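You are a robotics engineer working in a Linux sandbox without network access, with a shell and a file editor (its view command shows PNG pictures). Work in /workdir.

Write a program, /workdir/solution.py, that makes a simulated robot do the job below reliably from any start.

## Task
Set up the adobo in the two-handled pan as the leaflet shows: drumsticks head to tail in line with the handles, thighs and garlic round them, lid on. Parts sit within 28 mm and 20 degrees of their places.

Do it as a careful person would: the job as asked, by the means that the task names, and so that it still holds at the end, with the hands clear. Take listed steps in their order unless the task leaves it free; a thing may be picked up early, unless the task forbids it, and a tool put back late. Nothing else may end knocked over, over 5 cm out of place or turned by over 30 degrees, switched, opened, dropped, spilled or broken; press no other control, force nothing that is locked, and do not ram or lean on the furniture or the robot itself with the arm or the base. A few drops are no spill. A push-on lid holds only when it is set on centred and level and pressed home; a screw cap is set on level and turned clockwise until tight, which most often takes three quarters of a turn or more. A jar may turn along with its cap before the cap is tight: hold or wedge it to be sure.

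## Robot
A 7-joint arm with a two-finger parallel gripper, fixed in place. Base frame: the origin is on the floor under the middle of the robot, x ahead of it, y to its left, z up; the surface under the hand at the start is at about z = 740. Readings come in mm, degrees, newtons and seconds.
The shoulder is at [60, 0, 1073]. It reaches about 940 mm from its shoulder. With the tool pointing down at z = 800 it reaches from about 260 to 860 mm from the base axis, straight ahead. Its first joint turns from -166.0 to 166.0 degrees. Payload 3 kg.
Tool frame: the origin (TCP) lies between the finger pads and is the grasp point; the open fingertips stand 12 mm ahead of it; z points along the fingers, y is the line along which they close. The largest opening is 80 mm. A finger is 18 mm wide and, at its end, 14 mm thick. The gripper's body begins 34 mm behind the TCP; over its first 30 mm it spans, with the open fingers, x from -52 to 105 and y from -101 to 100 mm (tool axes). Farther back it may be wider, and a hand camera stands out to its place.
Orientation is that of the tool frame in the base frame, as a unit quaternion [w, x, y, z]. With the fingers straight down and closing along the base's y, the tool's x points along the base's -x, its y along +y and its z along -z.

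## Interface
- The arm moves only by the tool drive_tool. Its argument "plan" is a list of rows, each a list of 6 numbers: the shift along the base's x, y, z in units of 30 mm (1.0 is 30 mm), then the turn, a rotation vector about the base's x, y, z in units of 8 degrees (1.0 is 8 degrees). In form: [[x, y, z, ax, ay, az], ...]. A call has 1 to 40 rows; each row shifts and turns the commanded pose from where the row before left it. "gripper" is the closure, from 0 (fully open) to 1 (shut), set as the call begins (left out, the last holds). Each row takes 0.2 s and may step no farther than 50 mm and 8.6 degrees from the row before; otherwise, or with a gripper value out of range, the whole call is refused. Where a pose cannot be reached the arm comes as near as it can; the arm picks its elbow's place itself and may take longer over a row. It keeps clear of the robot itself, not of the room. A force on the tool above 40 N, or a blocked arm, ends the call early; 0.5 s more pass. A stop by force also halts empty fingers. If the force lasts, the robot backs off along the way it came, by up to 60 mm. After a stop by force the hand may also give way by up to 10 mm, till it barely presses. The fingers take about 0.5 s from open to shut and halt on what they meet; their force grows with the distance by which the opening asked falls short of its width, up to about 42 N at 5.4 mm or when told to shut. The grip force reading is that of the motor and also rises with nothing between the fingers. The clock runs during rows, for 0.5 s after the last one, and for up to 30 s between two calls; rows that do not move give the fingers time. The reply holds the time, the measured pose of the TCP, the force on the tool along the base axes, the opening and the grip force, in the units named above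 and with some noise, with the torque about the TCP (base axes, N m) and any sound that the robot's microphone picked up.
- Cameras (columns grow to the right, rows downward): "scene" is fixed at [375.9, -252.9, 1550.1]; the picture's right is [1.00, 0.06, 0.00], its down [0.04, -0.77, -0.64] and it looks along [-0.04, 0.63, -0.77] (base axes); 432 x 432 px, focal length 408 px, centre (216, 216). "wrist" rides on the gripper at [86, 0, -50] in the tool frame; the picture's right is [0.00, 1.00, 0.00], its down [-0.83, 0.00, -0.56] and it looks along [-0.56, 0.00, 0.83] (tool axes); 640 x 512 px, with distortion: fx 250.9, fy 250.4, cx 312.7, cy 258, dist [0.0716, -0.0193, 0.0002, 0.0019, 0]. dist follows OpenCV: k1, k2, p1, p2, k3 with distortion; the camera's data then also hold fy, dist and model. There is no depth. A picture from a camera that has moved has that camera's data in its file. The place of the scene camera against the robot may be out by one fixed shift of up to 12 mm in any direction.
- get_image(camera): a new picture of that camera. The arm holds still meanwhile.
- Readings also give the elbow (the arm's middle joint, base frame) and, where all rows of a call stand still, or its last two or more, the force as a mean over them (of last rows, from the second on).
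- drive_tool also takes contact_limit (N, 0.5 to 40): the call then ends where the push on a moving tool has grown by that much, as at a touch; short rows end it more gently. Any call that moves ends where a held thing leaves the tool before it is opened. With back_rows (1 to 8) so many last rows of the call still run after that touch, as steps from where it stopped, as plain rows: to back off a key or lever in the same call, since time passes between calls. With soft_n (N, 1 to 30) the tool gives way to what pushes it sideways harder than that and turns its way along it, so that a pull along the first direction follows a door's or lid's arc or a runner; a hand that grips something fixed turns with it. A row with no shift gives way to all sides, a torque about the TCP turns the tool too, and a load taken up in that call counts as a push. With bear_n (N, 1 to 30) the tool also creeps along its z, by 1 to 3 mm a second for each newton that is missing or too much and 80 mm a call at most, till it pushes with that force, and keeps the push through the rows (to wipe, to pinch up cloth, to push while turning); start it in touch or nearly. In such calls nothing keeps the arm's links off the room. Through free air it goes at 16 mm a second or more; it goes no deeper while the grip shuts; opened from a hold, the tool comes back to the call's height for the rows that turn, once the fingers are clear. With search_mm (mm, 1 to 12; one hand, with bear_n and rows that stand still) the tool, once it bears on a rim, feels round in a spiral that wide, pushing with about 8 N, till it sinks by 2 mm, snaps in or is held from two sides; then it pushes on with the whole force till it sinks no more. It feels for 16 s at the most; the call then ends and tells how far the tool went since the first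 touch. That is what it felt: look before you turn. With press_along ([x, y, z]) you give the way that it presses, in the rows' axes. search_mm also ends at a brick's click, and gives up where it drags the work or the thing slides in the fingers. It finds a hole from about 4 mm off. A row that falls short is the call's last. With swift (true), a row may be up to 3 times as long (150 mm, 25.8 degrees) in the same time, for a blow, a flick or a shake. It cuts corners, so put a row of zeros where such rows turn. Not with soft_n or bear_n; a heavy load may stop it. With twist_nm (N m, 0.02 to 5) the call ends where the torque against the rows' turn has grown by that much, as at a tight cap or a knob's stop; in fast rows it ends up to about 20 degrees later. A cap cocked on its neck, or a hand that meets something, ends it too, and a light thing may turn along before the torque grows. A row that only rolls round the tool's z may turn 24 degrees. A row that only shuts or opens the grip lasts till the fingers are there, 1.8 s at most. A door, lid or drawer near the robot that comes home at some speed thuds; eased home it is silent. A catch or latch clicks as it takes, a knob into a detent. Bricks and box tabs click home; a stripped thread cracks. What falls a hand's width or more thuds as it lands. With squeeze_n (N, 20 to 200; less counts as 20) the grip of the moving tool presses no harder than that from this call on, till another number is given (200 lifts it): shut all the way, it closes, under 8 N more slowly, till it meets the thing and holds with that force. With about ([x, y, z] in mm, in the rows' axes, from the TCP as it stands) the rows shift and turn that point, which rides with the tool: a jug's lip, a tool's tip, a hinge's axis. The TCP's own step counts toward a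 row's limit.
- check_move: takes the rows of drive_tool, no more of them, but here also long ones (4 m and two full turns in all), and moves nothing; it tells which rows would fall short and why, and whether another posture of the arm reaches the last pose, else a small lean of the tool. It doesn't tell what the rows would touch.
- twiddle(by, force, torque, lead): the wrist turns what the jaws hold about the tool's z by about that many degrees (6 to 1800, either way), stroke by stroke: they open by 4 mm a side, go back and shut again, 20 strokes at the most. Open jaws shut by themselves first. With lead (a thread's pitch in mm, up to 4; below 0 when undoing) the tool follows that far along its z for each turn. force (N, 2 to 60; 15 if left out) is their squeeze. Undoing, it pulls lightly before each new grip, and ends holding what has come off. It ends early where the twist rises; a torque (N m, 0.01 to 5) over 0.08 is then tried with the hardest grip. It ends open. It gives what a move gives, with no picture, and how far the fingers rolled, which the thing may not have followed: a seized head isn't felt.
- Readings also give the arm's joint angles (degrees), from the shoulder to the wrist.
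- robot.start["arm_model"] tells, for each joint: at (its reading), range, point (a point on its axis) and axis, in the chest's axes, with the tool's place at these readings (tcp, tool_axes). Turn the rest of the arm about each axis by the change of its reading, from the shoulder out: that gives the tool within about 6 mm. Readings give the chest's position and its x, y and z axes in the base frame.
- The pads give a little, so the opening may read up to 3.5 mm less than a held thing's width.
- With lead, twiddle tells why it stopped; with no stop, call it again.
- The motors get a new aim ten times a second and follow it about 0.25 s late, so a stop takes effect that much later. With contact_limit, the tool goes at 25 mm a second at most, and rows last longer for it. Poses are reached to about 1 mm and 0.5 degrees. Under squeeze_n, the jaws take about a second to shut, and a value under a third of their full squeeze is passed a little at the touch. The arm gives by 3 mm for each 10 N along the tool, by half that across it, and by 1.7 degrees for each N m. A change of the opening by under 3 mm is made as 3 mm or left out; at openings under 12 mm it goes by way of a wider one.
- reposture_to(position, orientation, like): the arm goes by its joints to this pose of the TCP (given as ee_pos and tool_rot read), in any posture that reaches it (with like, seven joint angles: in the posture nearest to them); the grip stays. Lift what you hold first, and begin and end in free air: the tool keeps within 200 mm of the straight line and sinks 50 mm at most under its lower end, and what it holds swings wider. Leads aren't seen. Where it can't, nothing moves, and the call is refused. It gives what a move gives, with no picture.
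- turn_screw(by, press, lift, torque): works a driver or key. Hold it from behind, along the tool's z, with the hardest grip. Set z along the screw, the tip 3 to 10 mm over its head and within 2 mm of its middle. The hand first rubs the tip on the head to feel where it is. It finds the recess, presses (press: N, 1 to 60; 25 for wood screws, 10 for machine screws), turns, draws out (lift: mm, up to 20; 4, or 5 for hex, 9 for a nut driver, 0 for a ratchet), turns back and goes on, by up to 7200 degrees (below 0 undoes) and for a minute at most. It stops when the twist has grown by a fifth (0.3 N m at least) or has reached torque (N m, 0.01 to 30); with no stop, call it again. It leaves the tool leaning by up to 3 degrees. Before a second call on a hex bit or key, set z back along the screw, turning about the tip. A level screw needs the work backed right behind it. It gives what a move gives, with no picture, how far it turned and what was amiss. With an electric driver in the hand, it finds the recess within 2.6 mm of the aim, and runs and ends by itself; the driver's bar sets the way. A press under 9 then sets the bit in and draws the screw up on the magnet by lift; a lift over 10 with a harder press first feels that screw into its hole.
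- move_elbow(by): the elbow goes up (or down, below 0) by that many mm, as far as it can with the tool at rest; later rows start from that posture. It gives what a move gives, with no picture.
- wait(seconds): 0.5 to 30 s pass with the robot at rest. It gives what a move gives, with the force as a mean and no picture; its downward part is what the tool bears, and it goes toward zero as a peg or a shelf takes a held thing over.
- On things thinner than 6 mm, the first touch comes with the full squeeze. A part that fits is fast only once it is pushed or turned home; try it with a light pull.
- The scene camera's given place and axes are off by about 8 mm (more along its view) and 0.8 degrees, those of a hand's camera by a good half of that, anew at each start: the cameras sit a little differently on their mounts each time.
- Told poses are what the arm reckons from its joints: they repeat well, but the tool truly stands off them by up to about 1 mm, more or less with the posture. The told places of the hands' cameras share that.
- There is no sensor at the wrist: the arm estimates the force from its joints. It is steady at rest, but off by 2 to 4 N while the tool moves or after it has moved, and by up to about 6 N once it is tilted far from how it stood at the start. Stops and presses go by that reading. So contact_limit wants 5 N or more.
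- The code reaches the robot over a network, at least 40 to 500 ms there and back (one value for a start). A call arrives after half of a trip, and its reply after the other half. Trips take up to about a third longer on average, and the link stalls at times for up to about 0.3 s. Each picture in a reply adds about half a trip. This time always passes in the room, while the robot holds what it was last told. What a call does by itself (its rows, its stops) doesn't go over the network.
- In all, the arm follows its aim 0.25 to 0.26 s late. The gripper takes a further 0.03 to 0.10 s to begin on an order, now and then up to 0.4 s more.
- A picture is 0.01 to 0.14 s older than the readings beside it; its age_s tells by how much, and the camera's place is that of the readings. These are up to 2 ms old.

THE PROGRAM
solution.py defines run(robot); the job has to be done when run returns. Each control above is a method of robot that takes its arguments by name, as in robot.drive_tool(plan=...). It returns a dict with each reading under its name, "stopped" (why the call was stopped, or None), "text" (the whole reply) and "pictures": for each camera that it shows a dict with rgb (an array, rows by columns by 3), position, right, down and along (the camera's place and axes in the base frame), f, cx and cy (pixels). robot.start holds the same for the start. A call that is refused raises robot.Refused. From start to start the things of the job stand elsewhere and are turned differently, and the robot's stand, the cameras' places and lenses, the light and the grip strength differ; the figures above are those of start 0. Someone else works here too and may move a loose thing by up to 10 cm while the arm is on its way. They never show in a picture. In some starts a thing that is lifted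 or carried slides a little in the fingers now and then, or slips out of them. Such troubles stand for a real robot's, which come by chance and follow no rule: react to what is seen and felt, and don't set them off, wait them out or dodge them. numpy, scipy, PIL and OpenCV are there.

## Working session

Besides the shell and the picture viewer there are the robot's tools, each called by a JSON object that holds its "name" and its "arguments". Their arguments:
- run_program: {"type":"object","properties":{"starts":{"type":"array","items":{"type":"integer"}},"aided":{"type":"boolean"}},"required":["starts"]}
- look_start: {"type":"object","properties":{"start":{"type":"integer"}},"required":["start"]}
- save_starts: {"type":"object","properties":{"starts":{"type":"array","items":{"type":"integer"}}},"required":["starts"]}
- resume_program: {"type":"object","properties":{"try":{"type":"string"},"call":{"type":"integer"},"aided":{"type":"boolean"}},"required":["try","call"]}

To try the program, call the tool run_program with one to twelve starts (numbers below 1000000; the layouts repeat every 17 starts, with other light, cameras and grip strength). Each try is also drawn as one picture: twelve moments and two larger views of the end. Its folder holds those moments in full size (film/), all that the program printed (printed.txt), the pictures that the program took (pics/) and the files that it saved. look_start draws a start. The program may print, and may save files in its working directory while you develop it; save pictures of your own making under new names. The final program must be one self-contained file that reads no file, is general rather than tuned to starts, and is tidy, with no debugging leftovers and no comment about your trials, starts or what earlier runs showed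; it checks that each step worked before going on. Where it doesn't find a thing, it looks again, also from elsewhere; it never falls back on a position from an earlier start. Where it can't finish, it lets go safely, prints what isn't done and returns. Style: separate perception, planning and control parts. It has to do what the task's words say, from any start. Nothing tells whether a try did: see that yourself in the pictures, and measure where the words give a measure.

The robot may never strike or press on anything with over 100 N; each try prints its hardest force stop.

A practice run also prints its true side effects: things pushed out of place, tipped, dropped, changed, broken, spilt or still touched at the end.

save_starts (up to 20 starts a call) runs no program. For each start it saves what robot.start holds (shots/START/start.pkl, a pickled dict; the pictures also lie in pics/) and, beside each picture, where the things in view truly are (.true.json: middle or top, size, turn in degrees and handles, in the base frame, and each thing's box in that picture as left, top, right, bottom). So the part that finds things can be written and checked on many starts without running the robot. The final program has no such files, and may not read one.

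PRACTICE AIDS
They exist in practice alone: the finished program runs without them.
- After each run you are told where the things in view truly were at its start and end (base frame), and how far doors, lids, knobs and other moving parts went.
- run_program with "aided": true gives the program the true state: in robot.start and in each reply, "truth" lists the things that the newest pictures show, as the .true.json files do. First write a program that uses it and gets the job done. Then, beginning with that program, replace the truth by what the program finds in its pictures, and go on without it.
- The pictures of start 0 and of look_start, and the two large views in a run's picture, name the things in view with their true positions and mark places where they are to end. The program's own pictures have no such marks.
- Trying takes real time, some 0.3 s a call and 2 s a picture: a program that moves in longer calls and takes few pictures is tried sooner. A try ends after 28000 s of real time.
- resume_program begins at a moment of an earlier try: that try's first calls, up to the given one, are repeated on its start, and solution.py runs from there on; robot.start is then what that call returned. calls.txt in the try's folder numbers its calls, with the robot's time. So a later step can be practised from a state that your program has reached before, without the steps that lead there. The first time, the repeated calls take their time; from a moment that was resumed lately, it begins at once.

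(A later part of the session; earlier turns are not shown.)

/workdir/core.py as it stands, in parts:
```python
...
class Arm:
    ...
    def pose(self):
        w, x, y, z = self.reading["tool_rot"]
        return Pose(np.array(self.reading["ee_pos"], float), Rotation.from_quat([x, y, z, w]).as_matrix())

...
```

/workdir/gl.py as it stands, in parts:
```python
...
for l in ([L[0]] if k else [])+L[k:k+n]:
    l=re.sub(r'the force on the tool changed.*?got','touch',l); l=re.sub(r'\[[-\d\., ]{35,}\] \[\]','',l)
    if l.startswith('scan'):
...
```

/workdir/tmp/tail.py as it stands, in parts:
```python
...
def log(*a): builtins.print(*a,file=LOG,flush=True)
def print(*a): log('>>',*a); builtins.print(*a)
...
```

{"name": "run_program", "arguments": {"starts": [60,61,62,63,64,65,66,67], "aided": true}}

```text
start 60: the program ran to its end; ended at 533 s after 229 calls; force stops 0; side effects: none; picture: runs/015_start60/film.png
truly, at the start (base frame, mm): two handled pan middle [315.0, 547.0, 775.0], turned -49.0 degrees; seasoned chicken drumstick middle [401.0, 243.0, 763.0], turned -43.0 degrees; seasoned chicken drumstick middle [452.0, 297.0, 763.0], turned -43.0 degrees; seasoned chicken drumstick middle [503.0, 351.0, 763.0], turned -43.0 degrees; seasoned chicken thigh middle [546.0, 410.0, 761.0], turned 47.0 degrees; whole garlic head middle [506.0, 193.0, 764.0], turned -15.0 degrees; seasoned chicken thigh middle [611.0, 348.0, 761.0], turned 47.0 degrees; whole garlic head middle [549.0, 242.0, 764.0], turned -43.0 degrees; knobbed pan lid middle [84.0, 816.0, 771.0], turned 135.0 degrees; white enamel tray middle [510.0, 306.0, 747.0], turned -43.0 degrees
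truly, at the end (base frame, mm): two handled pan middle [315.0, 547.0, 775.0], turned -49.0 degrees; seasoned chicken drumstick middle [288.0, 601.0, 763.0], turned 51.0 degrees; seasoned chicken drumstick middle [312.0, 548.0, 763.0], turned -139.0 degrees; seasoned chicken drumstick middle [359.0, 506.0, 763.0], turned 43.0 degrees; seasoned chicken thigh middle [378.0, 605.0, 761.0], turned -50.0 degrees; whole garlic head middle [248.0, 624.0, 764.0], turned -3.0 degrees; seasoned chicken thigh middle [246.0, 486.0, 761.0], turned 133.0 degrees; whole garlic head middle [388.0, 465.0, 765.0], turned -76.0 degrees; knobbed pan lid middle [316.0, 547.0, 835.0], turned 111.0 degrees
Looking again: dropped for practice.
Looking again: dropped for practice.
The adobo is laid out and the lid is on.

start 61: the program ran to its end; ended at 658 s after 319 calls; force stops 0; side effects: none; picture: runs/015_start61/film.png
truly, at the start (base frame, mm): two handled pan middle [348.0, 600.0, 775.0], turned -46.0 degrees; seasoned chicken drumstick middle [446.0, 307.0, 763.0], turned -50.0 degrees; seasoned chicken drumstick middle [502.0, 354.0, 763.0], turned -50.0 degrees; seasoned chicken drumstick middle [559.0, 402.0, 763.0], turned -50.0 degrees; seasoned chicken thigh middle [609.0, 456.0, 761.0], turned 40.0 degrees; whole garlic head middle [523.0, 199.0, 764.0], turned 37.0 degrees; seasoned chicken thigh middle [667.0, 387.0, 761.0], turned 40.0 degrees; whole garlic head middle [592.0, 289.0, 764.0], turned -50.0 degrees; knobbed pan lid middle [82.0, 822.0, 771.0], turned -37.0 degrees
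truly, at the end (base frame, mm): two handled pan middle [348.0, 600.0, 775.0], turned -46.0 degrees; seasoned chicken drumstick middle [307.0, 644.0, 763.0], turned 45.0 degrees; seasoned chicken drumstick middle [348.0, 601.0, 763.0], turned -136.0 degrees; seasoned chicken drumstick middle [391.0, 560.0, 763.0], turned 42.0 degrees; seasoned chicken thigh middle [413.0, 659.0, 761.0], turned -47.0 degrees; whole garlic head middle [417.0, 524.0, 764.0], turned 50.0 degrees; seasoned chicken thigh middle [287.0, 539.0, 761.0], turned 133.0 degrees; whole garlic head middle [278.0, 676.0, 764.0], turned -21.0 degrees; knobbed pan lid middle [348.0, 599.0, 835.0], turned -61.0 degrees
Looking again: dropped for practice.
Looking again: dropped for practice.
The adobo is laid out and the lid is on.

start 62: the program ran to its end; ended at 520 s after 221 calls; force stops 0; side effects: none; picture: runs/015_start62/film.png
truly, at the start (base frame, mm): two handled pan middle [506.0, 193.0, 775.0], turned -92.0 degrees; seasoned chicken drumstick middle [385.0, -75.0, 763.0], turned -94.0 degrees; seasoned chicken drumstick middle [459.0, -79.0, 763.0], turned -94.0 degrees; seasoned chicken drumstick middle [533.0, -84.0, 763.0], turned -94.0 degrees; seasoned chicken thigh middle [606.0, -79.0, 761.0], turned -4.0 degrees; whole garlic head middle [389.0, -183.0, 764.0], turned -94.0 degrees; seasoned chicken thigh middle [601.0, -169.0, 761.0], turned -4.0 degrees; whole garlic head middle [504.0, -192.0, 764.0], turned -123.0 degrees; knobbed pan lid middle [479.0, 594.0, 771.0], turned -144.0 degrees
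truly, at the end (base frame, mm): two handled pan middle [506.0, 193.0, 775.0], turned -92.0 degrees; seasoned chicken drumstick middle [427.0, 38.0, 759.0], turned 166.0 degrees; seasoned chicken drumstick middle [499.0, 185.0, 763.0], turned -178.0 degrees; seasoned chicken drumstick middle [510.0, 251.0, 763.0], turned -3.0 degrees; seasoned chicken thigh middle [587.0, 192.0, 761.0], turned -94.0 degrees; whole garlic head middle [510.0, 294.0, 764.0], turned -65.0 degrees; seasoned chicken thigh middle [412.0, 193.0, 761.0], turned 92.0 degrees; whole garlic head middle [502.0, 89.0, 764.0], turned -97.0 degrees; knobbed pan lid middle [506.0, 193.0, 835.0], turned -176.0 degrees; adobo leaflet middle [853.0, 154.0, 873.0], turned -84.0 degrees
Looking again: dropped for practice.
Looking again: dropped for practice.
Not done: drumstick at (50, 0).

start 63: the program ran to its end; ended at 537 s after 228 calls; force stops 0; side effects: none; picture: runs/015_start63/film.png
truly, at the start (base frame, mm): two handled pan middle [325.0, 410.0, 775.0], turned -40.0 degrees; seasoned chicken drumstick middle [421.0, 133.0, 763.0], turned -45.0 degrees; seasoned chicken drumstick middle [481.0, 189.0, 763.0], turned 131.0 degrees; seasoned chicken drumstick middle [526.0, 237.0, 763.0], turned -45.0 degrees; seasoned chicken thigh middle [572.0, 295.0, 761.0], turned 45.0 degrees; whole garlic head middle [490.0, 27.0, 764.0], turned 32.0 degrees; seasoned chicken thigh middle [635.0, 231.0, 761.0], turned 45.0 degrees; whole garlic head middle [569.0, 127.0, 764.0], turned -45.0 degrees; knobbed pan lid middle [33.0, 673.0, 771.0], turned -73.0 degrees; white enamel tray middle [532.0, 193.0, 747.0], turned -45.0 degrees; adobo leaflet middle [617.0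, 597.0, 873.0], turned -36.0 degrees
truly, at the end (base frame, mm): two handled pan middle [325.0, 410.0, 775.0], turned -40.0 degrees; seasoned chicken drumstick middle [324.0, 410.0, 763.0], turned -130.0 degrees; seasoned chicken drumstick middle [283.0, 446.0, 763.0], turned 50.0 degrees; seasoned chicken drumstick middle [371.0, 375.0, 763.0], turned 49.0 degrees; seasoned chicken thigh middle [382.0, 476.0, 761.0], turned -40.0 degrees; whole garlic head middle [403.0, 344.0, 764.0], turned 109.0 degrees; seasoned chicken thigh middle [279.0, 337.0, 761.0], turned 142.0 degrees; whole garlic head middle [247.0, 475.0, 764.0], turned 80.0 degrees; knobbed pan lid middle [325.0, 409.0, 835.0], turned -108.0 degrees; adobo leaflet middle [617.0, 597.0, 873.0], turned -36.0 degrees
Looking again: dropped for practice.
Looking again: dropped for practice.
The adobo is laid out and the lid is on.

start 64: the program ran to its end; ended at 781 s after 338 calls; force stops 0; side effects: none; picture: runs/015_start64/film.png
truly, at the start (base frame, mm): two handled pan middle [608.0, 100.0, 775.0], turned -93.0 degrees; seasoned chicken drumstick middle [488.0, -193.0, 763.0], turned -89.0 degrees; seasoned chicken drumstick middle [562.0, -192.0, 763.0], turned -89.0 degrees; seasoned chicken drumstick middle [636.0, -190.0, 763.0], turned -89.0 degrees; seasoned chicken thigh middle [709.0, -179.0, 761.0], turned 1.0 degrees; whole garlic head middle [502.0, -301.0, 764.0], turned -89.0 degrees; seasoned chicken thigh middle [711.0, -268.0, 761.0], turned 1.0 degrees; whole garlic head middle [612.0, -295.0, 764.0], turned 85.0 degrees; knobbed pan lid middle [580.0, 499.0, 771.0], turned -117.0 degrees; white enamel tray middle [610.0, -226.0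, 747.0], turned -89.0 degrees
truly, at the end (base frame, mm): two handled pan middle [608.0, 100.0, 775.0], turned -93.0 degrees; seasoned chicken drumstick middle [605.0, 100.0, 763.0], turned 177.0 degrees; seasoned chicken drumstick middle [606.0, 43.0, 763.0], turned -2.0 degrees; seasoned chicken drumstick middle [616.0, 155.0, 763.0], turned 1.0 degrees; seasoned chicken thigh middle [692.0, 97.0, 761.0], turned -100.0 degrees; whole garlic head middle [614.0, 203.0, 764.0], turned -63.0 degrees; seasoned chicken thigh middle [515.0, 105.0, 761.0], turned 86.0 degrees; whole garlic head middle [602.0, -1.0, 764.0], turned 112.0 degrees; knobbed pan lid middle [608.0, 100.0, 835.0], turned -150.0 degrees
Looking again: dropped for practice.
Looking again: dropped for practice.
The adobo is laid out and the lid is on.

start 65: the program ran to its end; ended at 593 s after 254 calls; force stops 0; side effects: none; picture: runs/015_start65/film.png
truly, at the start (base frame, mm): two handled pan middle [404.0, 473.0, 775.0], turned -42.0 degrees; seasoned chicken drumstick middle [482.0, 189.0, 763.0], turned -46.0 degrees; seasoned chicken drumstick middle [535.0, 240.0, 763.0], turned -46.0 degrees; seasoned chicken drumstick middle [588.0, 292.0, 763.0], turned -46.0 degrees; seasoned chicken thigh middle [634.0, 350.0, 761.0], turned 44.0 degrees; whole garlic head middle [582.0, 101.0, 764.0], turned -142.0 degrees; seasoned chicken thigh middle [697.0, 286.0, 761.0], turned 44.0 degrees; whole garlic head middle [623.0, 155.0, 764.0], turned -158.0 degrees; knobbed pan lid middle [174.0, 739.0, 771.0], turned -135.0 degrees
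truly, at the end (base frame, mm): two handled pan middle [404.0, 473.0, 775.0], turned -42.0 degrees; seasoned chicken drumstick middle [403.0, 473.0, 763.0], turned -132.0 degrees; seasoned chicken drumstick middle [450.0, 430.0, 763.0], turned 45.0 degrees; seasoned chicken drumstick middle [362.0, 519.0, 763.0], turned 56.0 degrees; seasoned chicken thigh middle [466.0, 537.0, 761.0], turned -40.0 degrees; whole garlic head middle [328.0, 543.0, 764.0], turned -101.0 degrees; seasoned chicken thigh middle [345.0, 409.0, 761.0], turned 139.0 degrees; whole garlic head middle [483.0, 401.0, 764.0], turned 10.0 degrees; knobbed pan lid middle [403.0, 474.0, 835.0], turned -162.0 degrees
Looking again: dropped for practice.
Looking again: dropped for practice.
The adobo is laid out and the lid is on.

start 66: the program ran to its end; ended at 851 s after 355 calls; force stops 0; side effects: none; picture: runs/015_start66/film.png
truly, at the start (base frame, mm): two handled pan middle [300.0, 546.0, 775.0], turned -43.0 degrees; seasoned chicken drumstick middle [418.0, 240.0, 763.0], turned -42.0 degrees; seasoned chicken drumstick middle [468.0, 294.0, 763.0], turned -42.0 degrees; seasoned chicken drumstick middle [518.0, 349.0, 763.0], turned -42.0 degrees; seasoned chicken thigh middle [560.0, 409.0, 761.0], turned 48.0 degrees; whole garlic head middle [539.0, 213.0, 764.0], turned 46.0 degrees; seasoned chicken thigh middle [627.0, 348.0, 761.0], turned 48.0 degrees; whole garlic head middle [586.0, 259.0, 764.0], turned 24.0 degrees; knobbed pan lid middle [13.0, 809.0, 771.0], turned -8.0 degrees; white enamel tray middle [526.0, 305.0, 747.0], turned -42.0 degrees
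truly, at the end (base frame, mm): two handled pan middle [300.0, 546.0, 775.0], turned -43.0 degrees; seasoned chicken drumstick middle [298.0, 546.0, 763.0], turned -134.0 degrees; seasoned chicken drumstick middle [261.0, 582.0, 763.0], turned 48.0 degrees; seasoned chicken drumstick middle [330.0, 519.0, 763.0], turned 42.0 degrees; seasoned chicken thigh middle [358.0, 609.0, 761.0], turned -44.0 degrees; whole garlic head middle [226.0, 616.0, 764.0], turned 169.0 degrees; seasoned chicken thigh middle [316.0, 445.0, 759.0], turned 13.0 degrees; whole garlic head middle [556.0, 364.0, 767.0], turned -71.0 degrees; knobbed pan lid middle [301.0, 545.0, 835.0], turned -35.0 degrees
Looking again: dropped for practice.
Looking again: what the hand held has slipped out of it.
Looking again: what the hand held has slipped out of it.
Looking again: what the hand held has slipped out of it.
Looking again: what the hand held has slipped out of it.
Looking again: dropped for practice.
Not done: thigh at (0, -92), garlic at (100, 0).

start 67: the program ran to its end; ended at 716 s after 308 calls; force stops 0; side effects: none; picture: runs/015_start67/film.png
truly, at the start (base frame, mm): two handled pan middle [381.0, 544.0, 775.0], turned -40.0 degrees; seasoned chicken drumstick middle [467.0, 243.0, 763.0], turned -45.0 degrees; seasoned chicken drumstick middle [519.0, 295.0, 763.0], turned -45.0 degrees; seasoned chicken drumstick middle [571.0, 348.0, 763.0], turned -45.0 degrees; seasoned chicken thigh middle [616.0, 406.0, 761.0], turned 45.0 degrees; whole garlic head middle [551.0, 175.0, 764.0], turned -45.0 degrees; seasoned chicken thigh middle [680.0, 342.0, 761.0], turned 45.0 degrees; whole garlic head middle [652.0, 240.0, 765.0], turned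 17.0 degrees; knobbed pan lid middle [111.0, 792.0, 771.0], turned -126.0 degrees
truly, at the end (base frame, mm): two handled pan middle [382.0, 544.0, 775.0], turned -40.0 degrees; seasoned chicken drumstick middle [381.0, 544.0, 763.0], turned -129.0 degrees; seasoned chicken drumstick middle [447.0, 395.0, 759.0], turned 30.0 degrees; seasoned chicken drumstick middle [340.0, 577.0, 763.0], turned 50.0 degrees; seasoned chicken thigh middle [434.0, 613.0, 761.0], turned -43.0 degrees; whole garlic head middle [301.0, 611.0, 764.0], turned 80.0 degrees; seasoned chicken thigh middle [327.0, 475.0, 761.0], turned 140.0 degrees; whole garlic head middle [460.0, 477.0, 764.0], turned 7.0 degrees; knobbed pan lid middle [381.0, 544.0, 835.0], turned -153.0 degrees
Looking again: dropped for practice.
Looking again: something is in the way of the drumstick.
Looking again: dropped for practice.
Not done: drumstick at (50, 0).
```

```bash
cd /workdir; cat > hl.py <<'EOF'
"""hl.py RUN: recovery-related log lines"""
import sys,re
for r in sys.argv[1:]:
  L=open(f'/workdir/runs/{r}/log.txt').read().split('\n'); print('==',r); ns=0
  for i,l in enumerate(L):
    l=re.sub(r'the force on the tool changed.*?got','touch',l); l=re.sub(r'\[[-\d\., ]{35,}\] \[\]','',l); l=re.sub('; the commanded pose.*?one','',l)
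    if l.startswith('scan'):
        odd=[x for x in re.findall(r'[dtg][\(\[][^\)\]]*[\)\]]',l.split('others')[1]) if int(re.search(r' t(\d+)',x)[1])>5 or ('fit' in x and float(x.split('fit')[1][:-1])>0.6) or (x[1]=='(' and not 760<=int(x.split(',')[2].split()[0])<=765)]
        if not odd: ns+=1; continue
        l=' '.join(l.split()[:5])[:24]+' '+' '.join(odd)
    elif l.startswith('PLAN'):
        if '(' in l[:7] and ' t0 ' in l[:40] and 'tray' not in l and float(re.search(r'cost (\S+)',l)[1])<9 and ',759' not in l[:24]: continue
        l=re.sub(r' yaw.*','',l)
    elif not (l.startswith(('DROP','   TRUTH','>>','   !','repost'))) or 'practice' in l: continue
    print(f'[{ns}]' if ns>2 else '',re.sub(r'\s+',' ',l).replace('-0.','0').replace('Looking again: ','').replace('. ',' ').replace('.]',']')); ns=0
EOF
python3 hl.py 015_start6{0,1,2,3,4,5,6,7}
```

```text
== 015_start60
 DROP drumstick 4 14 [363 381 853] r 173
 scan 10 call 36 [363 d(353,344,767 y-91 t17 m0.72)
 PLAN d(353,344,767 y-91 t17 m0.72) -> (-50, 0) cost 4.7 grip 1.1 at [-16 0 6] z 769 skew -1 lean [0 0] open 60 w 44 | place [-56 0 787] tilt 14 z 790 lean [0 5]
 scan 23 call 89 pan d[-60,15,763 y100 t0 m0.82 fit0.65]
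 scan 28 call 113 pan d[-60,14,763 y100 t0 m0.82 fit0.63]
 scan 33 call 137 pan d[-60,14,763 y100 t0 m0.81 fit0.63]
 scan 38 call 161 pan d[-60,15,763 y99 t0 m0.82 fit0.63]
 scan 43 call 185 pan d[-60,14,763 y100 t0 m0.83 fit0.63]
 DROP garlic 12 13 [383 470 851] r 103
 scan 47 call 203 pan d[-59,15,763 y99 t0 m0.83 fit0.62]
 scan 50 call 209 pan d[-60,14,763 y100 t0 m0.83 fit0.62]
  ! 220 stopped in row 15: touch [316.2, 547.9, 858.1] [-1.3, 02, -5.1] 38.9 
 >> The adobo is laid out and the lid is on.
== 015_start61
 DROP drumstick 1 14 [423 374 853] r 239
[4] DROP drumstick 1 15 [408 394 853] r 215
[8]  ! 310 stopped in row 14: touch [347.8, 601.0, 858.7] [01, -1.0, -6.4] 39.2 
 >> The adobo is laid out and the lid is on.
== 015_start62
 DROP drumstick 6 13 [470 98 854] r 101
[3] scan 19 call 54 [ d(427,37,759 y165 t0 m0.75)
 DROP drumstick 11 12 [523 194 853] r 17
[5] reposture 171 [103.8, -46.6, -58.8, 135.5, -39.6, 76.7, -7.3] [32.6, -21.3, 0.7, 138.2, 0.1, 63.0, 01] None
 PLAN none
  ! 212 stopped in row 14: touch [505.8, 192.8, 858.2] [0.1, -1.0, -3.7] 39.2 
 >> Not done: drumstick at (50, 0).
== 015_start63
[5] DROP thigh 15 16 [273 336 849] r 90
[3] DROP garlic 8 15 [431 241 858] r 199
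[3]  ! 219 stopped in row 14: touch [325.1, 409.8, 858.2] [-2.5, 03, -2.1] 39.5 
 >> The adobo is laid out and the lid is on.
== 015_start64
 DROP drumstick 1 15 [ 566 -116 854] r 219
 DROP drumstick 4 14 [574 -27 853] r 131
[3] scan 31 call 102 [ d(558,-91,767 y-51 t75 m0.81)
 PLAN d(558,-91,767 y-51 t75 m0.81) -> tray cost 12.9 grip 3.2 at [-21 2 2] z 768 skew -0 lean [ 10 -13] open 50 w 42 | place [277 -21 808] tilt 17 z 807 lean [ 0 45]
 scan 40 call 149 [ d(535,-153,757 y-134 t171 m0.70)
 PLAN d(535,-153,757 y-134 t171 m0.70) -> tray cost 31.1 grip 2.9 at [-18 -2 -8] z 768 skew 1 lean [-32 7] open 60 w 44 | place [330 -52 831] tilt 71 z 845 lean [ 60 -45]
 reposture 168 [108.0, 43.1, -111.9, 147.2, -37.9, 54.3, 88.7] [-21.6, -21.2, 0.3, 138.2, 02, 63.2, 01] None
 scan 44 call 174 [ d(538,-201,765 y-95 t51 m0.81)
 PLAN d(538,-201,765 y-95 t51 m0.81) -> (50, 0) cost 8.1 grip 1.7 at [-13 -2 1] z 768 skew -1 lean [ 0 -13] open 59 w 43 | place [ 56 0 803] tilt 22 z 805 lean [0 16]
 scan 49 call 198 pan d[73,-3,763 y94 t0 m0.81 fit0.83]
 PLAN d[73,-3,763 y94 t0 m0.81 fit0.83] -> (50, 0) cost 4.5 grip 2.5 at [-17 0 7] z 770 skew -1 lean [0 13] open 60 w 44 | place [ 59 0 765] tilt 3 z 771 lean [0 10]
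[5]  ! 329 stopped in row 14: touch [607.6, 99.8, 858.8] [0.1, 1.7, -4.2] 39.0 
 >> The adobo is laid out and the lid is on.
== 015_start65
 DROP drumstick 7 14 [409 413 853] r 60
 scan 15 call 60 pan d[87,-25,763 y79 t0 m0.77 fit1.58]
 scan 18 call 66 pan d[87,-24,763 y78 t0 m0.81 fit1.57]
 PLAN d[87,-24,763 y78 t0 m0.81 fit1.57] -> (50, 0) cost 7.3 grip 4.5 at [-9 4 6] z 769 skew 6 lean [0 13] open 54 w 44 | place [ 63 0 767] tilt 3 z 774 lean [0 10]
[4] DROP garlic 8 23 [520 310 852] r 200
[4]  ! 245 stopped in row 14: touch [403.0, 473.3, 858.0] [-1.1, 0.0, -4.3] 39.2 
 >> The adobo is laid out and the lid is on.
== 015_start66
[5] DROP thigh 11 17 [330 445 850] r 104
 scan 30 call 132 pan t[90,-45,760 y51 t163 m0.83 fit8.32]
 scan 33 call 138 pan t[92,-44,759 y49 t162 m0.81 fit8.29]
 PLAN t[92,-44,759 y49 t162 m0.81 fit8.29] -> tray cost 70.0 grip 38.0 at [ 24 -18 -13] z 773 skew 7 lean [ 0 -13] open 35 w 32 | place [278 -59 818] tilt 92 z 801 lean [-60 45]
  ! 143 stopped in row 15: touch [362.4, 468.6, 774.8] [0.5, 07, 2.6] 34.8 
  ! 145 stopped in row 4: the held thing left the tool [361.7, 471.7, 796.5] [1.1, -2.1, 04] 8.3 
 >> what the hand held has slipped out of it.
 scan 37 call 152 pan d[49,7,763 y75 t0 m0.80 fit0.77] t[88,-49,761 y55 t162 m0.76 fit8.16]
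 scan 40 call 158 pan d[49,7,763 y74 t0 m0.81 fit0.80] t[89,-49,760 y57 t163 m0.82 fit8.21]
 PLAN d[49,7,763 y74 t0 m0.81 fit0.80] -> (50, 0) cost 26.5 grip 15.6 at [19 -1 7] z 770 skew -1 lean [0 -7] open 39 w 29 | place [ 43 0 796] tilt 12 z 799 lean [-10 0]
 scan 45 call 181 pan t[88,-50,760 y54 t162 m0.79 fit8.22]
 PLAN t[88,-50,760 y54 t162 m0.79 fit8.22] -> tray cost 52.1 grip 19.5 at [ 24 -15 -14] z 774 skew 7 lean [0 -7] open 34 w 30 | place [326 46 821] tilt 94 z 804 lean [-60 45]
  ! 188 stopped in row 4: the held thing left the tool [354.3, 467.5, 797.1] [1.5, 07, 08] 1.6 
 >> what the hand held has slipped out of it.
 scan 49 call 195 pan t[87,-53,761 y55 t166 m0.81 fit8.34]
 scan 52 call 201 pan t[86,-54,761 y55 t162 m0.80 fit8.24]
 PLAN t[86,-54,761 y55 t162 m0.80 fit8.24] -> tray cost 53.0 grip 20.3 at [ 25 -15 -14] z 775 skew 7 lean [0 -7] open 34 w 30 | place [327 47 821] tilt 94 z 804 lean [-60 45]
  ! 208 stopped in row 3: the held thing left the tool [350.5, 465.9, 797.4] [1.0, -1.3, 04] 4.7 
 >> what the hand held has slipped out of it.
 scan 56 call 215 pan t[83,-58,761 y50 t163 m0.83 fit8.26]
 scan 59 call 221 pan t[84,-59,761 y51 t164 m0.82 fit8.25]
 PLAN t[84,-59,761 y51 t164 m0.82 fit8.25] -> tray cost 58.1 grip 25.3 at [ 24 -15 -15] z 773 skew 7 lean [0 -7] open 35 w 31 | place [327 46 821] tilt 94 z 804 lean [-60 45]
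  ! 228 stopped in row 4: the held thing left the tool [347.0, 463.2, 799.4] [2.6, -1.7, -1.8] 6.0 
 >> what the hand held has slipped out of it.
 scan 63 call 235 pan t[80,-62,761 y52 t164 m0.82 fit8.31]
 scan 66 call 241 pan t[81,-62,761 y54 t164 m0.79 fit8.29]
 scan 71 call 265 pan t[81,-62,760 y54 t164 m0.81 fit8.25]
 DROP garlic 12 14 [378 478 851] r 102
 scan 75 call 283 pan g[82,-1,764 y-137 t108 m0.85 fit5.40] t[81,-60,761 y53 t164 m0.84 fit8.26]
 scan 78 call 289 pan g[82,-1,764 y-137 t108 m0.80 fit5.38] t[81,-61,760 y53 t162 m0.80 fit8.18]
 PLAN g[82,-1,764 y-137 t108 m0.80 fit5.38] -> tray cost 20.1 grip 8.1 at [11 7 -9] z 778 skew -12 lean [ 10 -19] open 55 w 39 | place [327 12 806] tilt 22 z 802 lean [-60 45]
 scan 82 call 312 [548 g(532,326,768 y-0 t74 m0.85)
 PLAN g(532,326,768 y-0 t74 m0.85) -> tray cost 14.6 grip 3.3 at [ 7 1 -8] z 773 skew 70 lean [0 19] open 55 w 39 | place [327 47 810] tilt 18 z 804 lean [-60 45]
 scan 86 call 335 [570 g(565,366,762 y180 t139 m0.77)
  TRUTH rlic head [556 364 767] y -71.0 t 67 seen
 PLAN none
  ! 346 stopped in row 13: touch [301.2, 546.3, 858.7] [0.9, -2.9, -4.9] 39.0 
 >> Not done: thigh at (0, -92), garlic at (100, 0).
== 015_start67
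 DROP drumstick 4 14 [430 417 853] r 136
[3] scan 24 call 78 [577 d(460,378,767 y-5 t12 m0.76)
 PLAN d(575,348,763 y-58 t0 m0.82) -> (-50, 0) cost 9.0 grip 5.5 at [11 -1 -1] z 762 skew -1 lean [0 0] open 48 w 34 | place [-56 0 791] tilt 0 z 790 lean [0 0]
  ! 90 stopped in row 1: touch [345.8, 587.3, 851.0] [02, 1.0, 05] 24.1 
  ! 93 stopped in row 8: touch [581.0, 338.1, 811.8] [0.1, 0.9, 06] 24.0 
 >> something is in the way of the drumstick.
 scan 29 call 104 [580 d(458,379,767 y-3 t13 m0.71)
 scan 32 call 110 pan d[-77,23,763 y-144 t0 m0.84 fit2.86]
 PLAN d[-77,23,763 y-144 t0 m0.84 fit2.86] -> (0, 0) cost 3.5 grip 2.5 at [-17 0 7] z 770 skew -1 lean [ 0 -13] open 60 w 44 | place [ 0 0 765] tilt 3 z 771 lean [ 0 -10]
 PLAN d(458,379,767 y-3 t13 m0.71) -> (50, 0) cost 11.9 grip 8.1 at [-7 -5 9] z 775 skew -15 lean [-20 7] open 54 w 46 | place [ 56 0 783] tilt 15 z 791 lean [-20 0]
 DROP drumstick 1 9 [445 410 867] r 148
 scan 46 call 174 [445 d(447,395,759 y29 t0 m0.63)
  TRUTH ken thigh [616 409 761] y 46.0 t 0 MISSED
 scan 55 call 192 [577 d(447,396,759 y29 t0 m0.75)
[4] PLAN none
  ! 299 stopped in row 13: touch [381.5, 543.8, 857.6] [-1.4, 0.9, -4.1] 38.9 
 >> Not done: drumstick at (50, 0).
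```

```bash
cd /workdir; cat > gs.py <<'EOF'
import re,glob,sys,collections,numpy as np
rows=collections.defaultdict(list)
for f in sorted(sum([glob.glob(f'runs/{p}*/log.txt') for p in sys.argv[1:]],[])):
    L=open(f).read().split('\n')
    for i,l in enumerate(L):
        m=re.match(r'PLAN (\w)\(.* t0 .*grip (\S+) at \[\s*(\S+)\s+(\S+)\s+(\S+)\] z (\d+) skew (\S+) lean \[\s*(\S+)\s+(\S+)\] open (\d+) w (\d+)',l)
        if not m: continue
        t='\n'.join(L[i+1:i+5]); c=re.search(r'closed \d+ (\S+)',t); o=re.search(r'over .* w (\S+)',t)
        if c and o: rows[(m[1],round(float(m[3])/4)*4 if m[1]!='g' else 0,round(float(m[7])/7)*7 if m[1]!='g' else 0)].append((float(m[2]),int(m[11]),float(c[1]),float(o[1]),f[5:8]+f[-10:-8]))
for k,v in sorted(rows.items()):
    a=np.array([r[:4] for r in v]); d=a[:,2]-a[:,3]; print(k,len(v),'cost',a[:,0].mean().round(1),'w plan/closed',a[:,1].mean().round(1),a[:,2].mean().round(1),'loss med/max',np.median(d).round(1),d.max().round(1),[(r[4],round(r[2]-r[3],1)) for r in v if abs(r[2]-r[3])>1.0])
EOF
python3 gs.py 012 013 014 015
```

```text
('d', -36, 7) 14 cost 4.5 w plan/closed 44.8 43.1 loss med/max 0.7 2.7 [('01234', 1.2), ('01235', 1.8), ('01339', 1.1), ('01342', 2.7), ('01344', 2.1)]
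('d', -36, 14) 10 cost 5.0 w plan/closed 46.0 43.0 loss med/max 0.3 3.5 [('01452', 1.1), ('01564', 3.5)]
('d', -32, 14) 8 cost 4.7 w plan/closed 47.0 44.1 loss med/max 0.8 3.1 [('01336', 1.3), ('01347', 3.1), ('01448', 1.6), ('01456', 1.8)]
('d', -16, 0) 17 cost 0.2 w plan/closed 44.0 43.7 loss med/max 0.0 0.4 []
('d', -16, 7) 1 cost 6.1 w plan/closed 44.0 43.0 loss med/max 0.2 0.2 []
('d', -12, -7) 1 cost 1.5 w plan/closed 44.0 43.9 loss med/max 0.0 0.0 []
('d', -12, 0) 45 cost 0.2 w plan/closed 44.0 43.6 loss med/max 0.0 2.2 [('01336', 2.2)]
('d', 12, 0) 1 cost 5.5 w plan/closed 34.0 33.0 loss med/max 8.9 8.9 [('01567', 8.9)]
('g', 0, 0) 69 cost 0.1 w plan/closed 42.4 41.9 loss med/max 0.0 4.6 [('01337', 3.0), ('01338', 2.6), ('01344', 4.6), ('01346', 3.0)]
('t', -8, -14) 4 cost 0.9 w plan/closed 53.0 48.8 loss med/max 0.4 0.8 []
('t', -8, -7) 40 cost 0.2 w plan/closed 53.0 48.7 loss med/max 0.1 0.7 []
('t', -8, 0) 22 cost 0.3 w plan/closed 53.0 49.7 loss med/max 0.6 2.1 [('01234', 1.5), ('01234', 2.1), ('01336', 1.9), ('01343', 1.1), ('01344', 1.9)]
```

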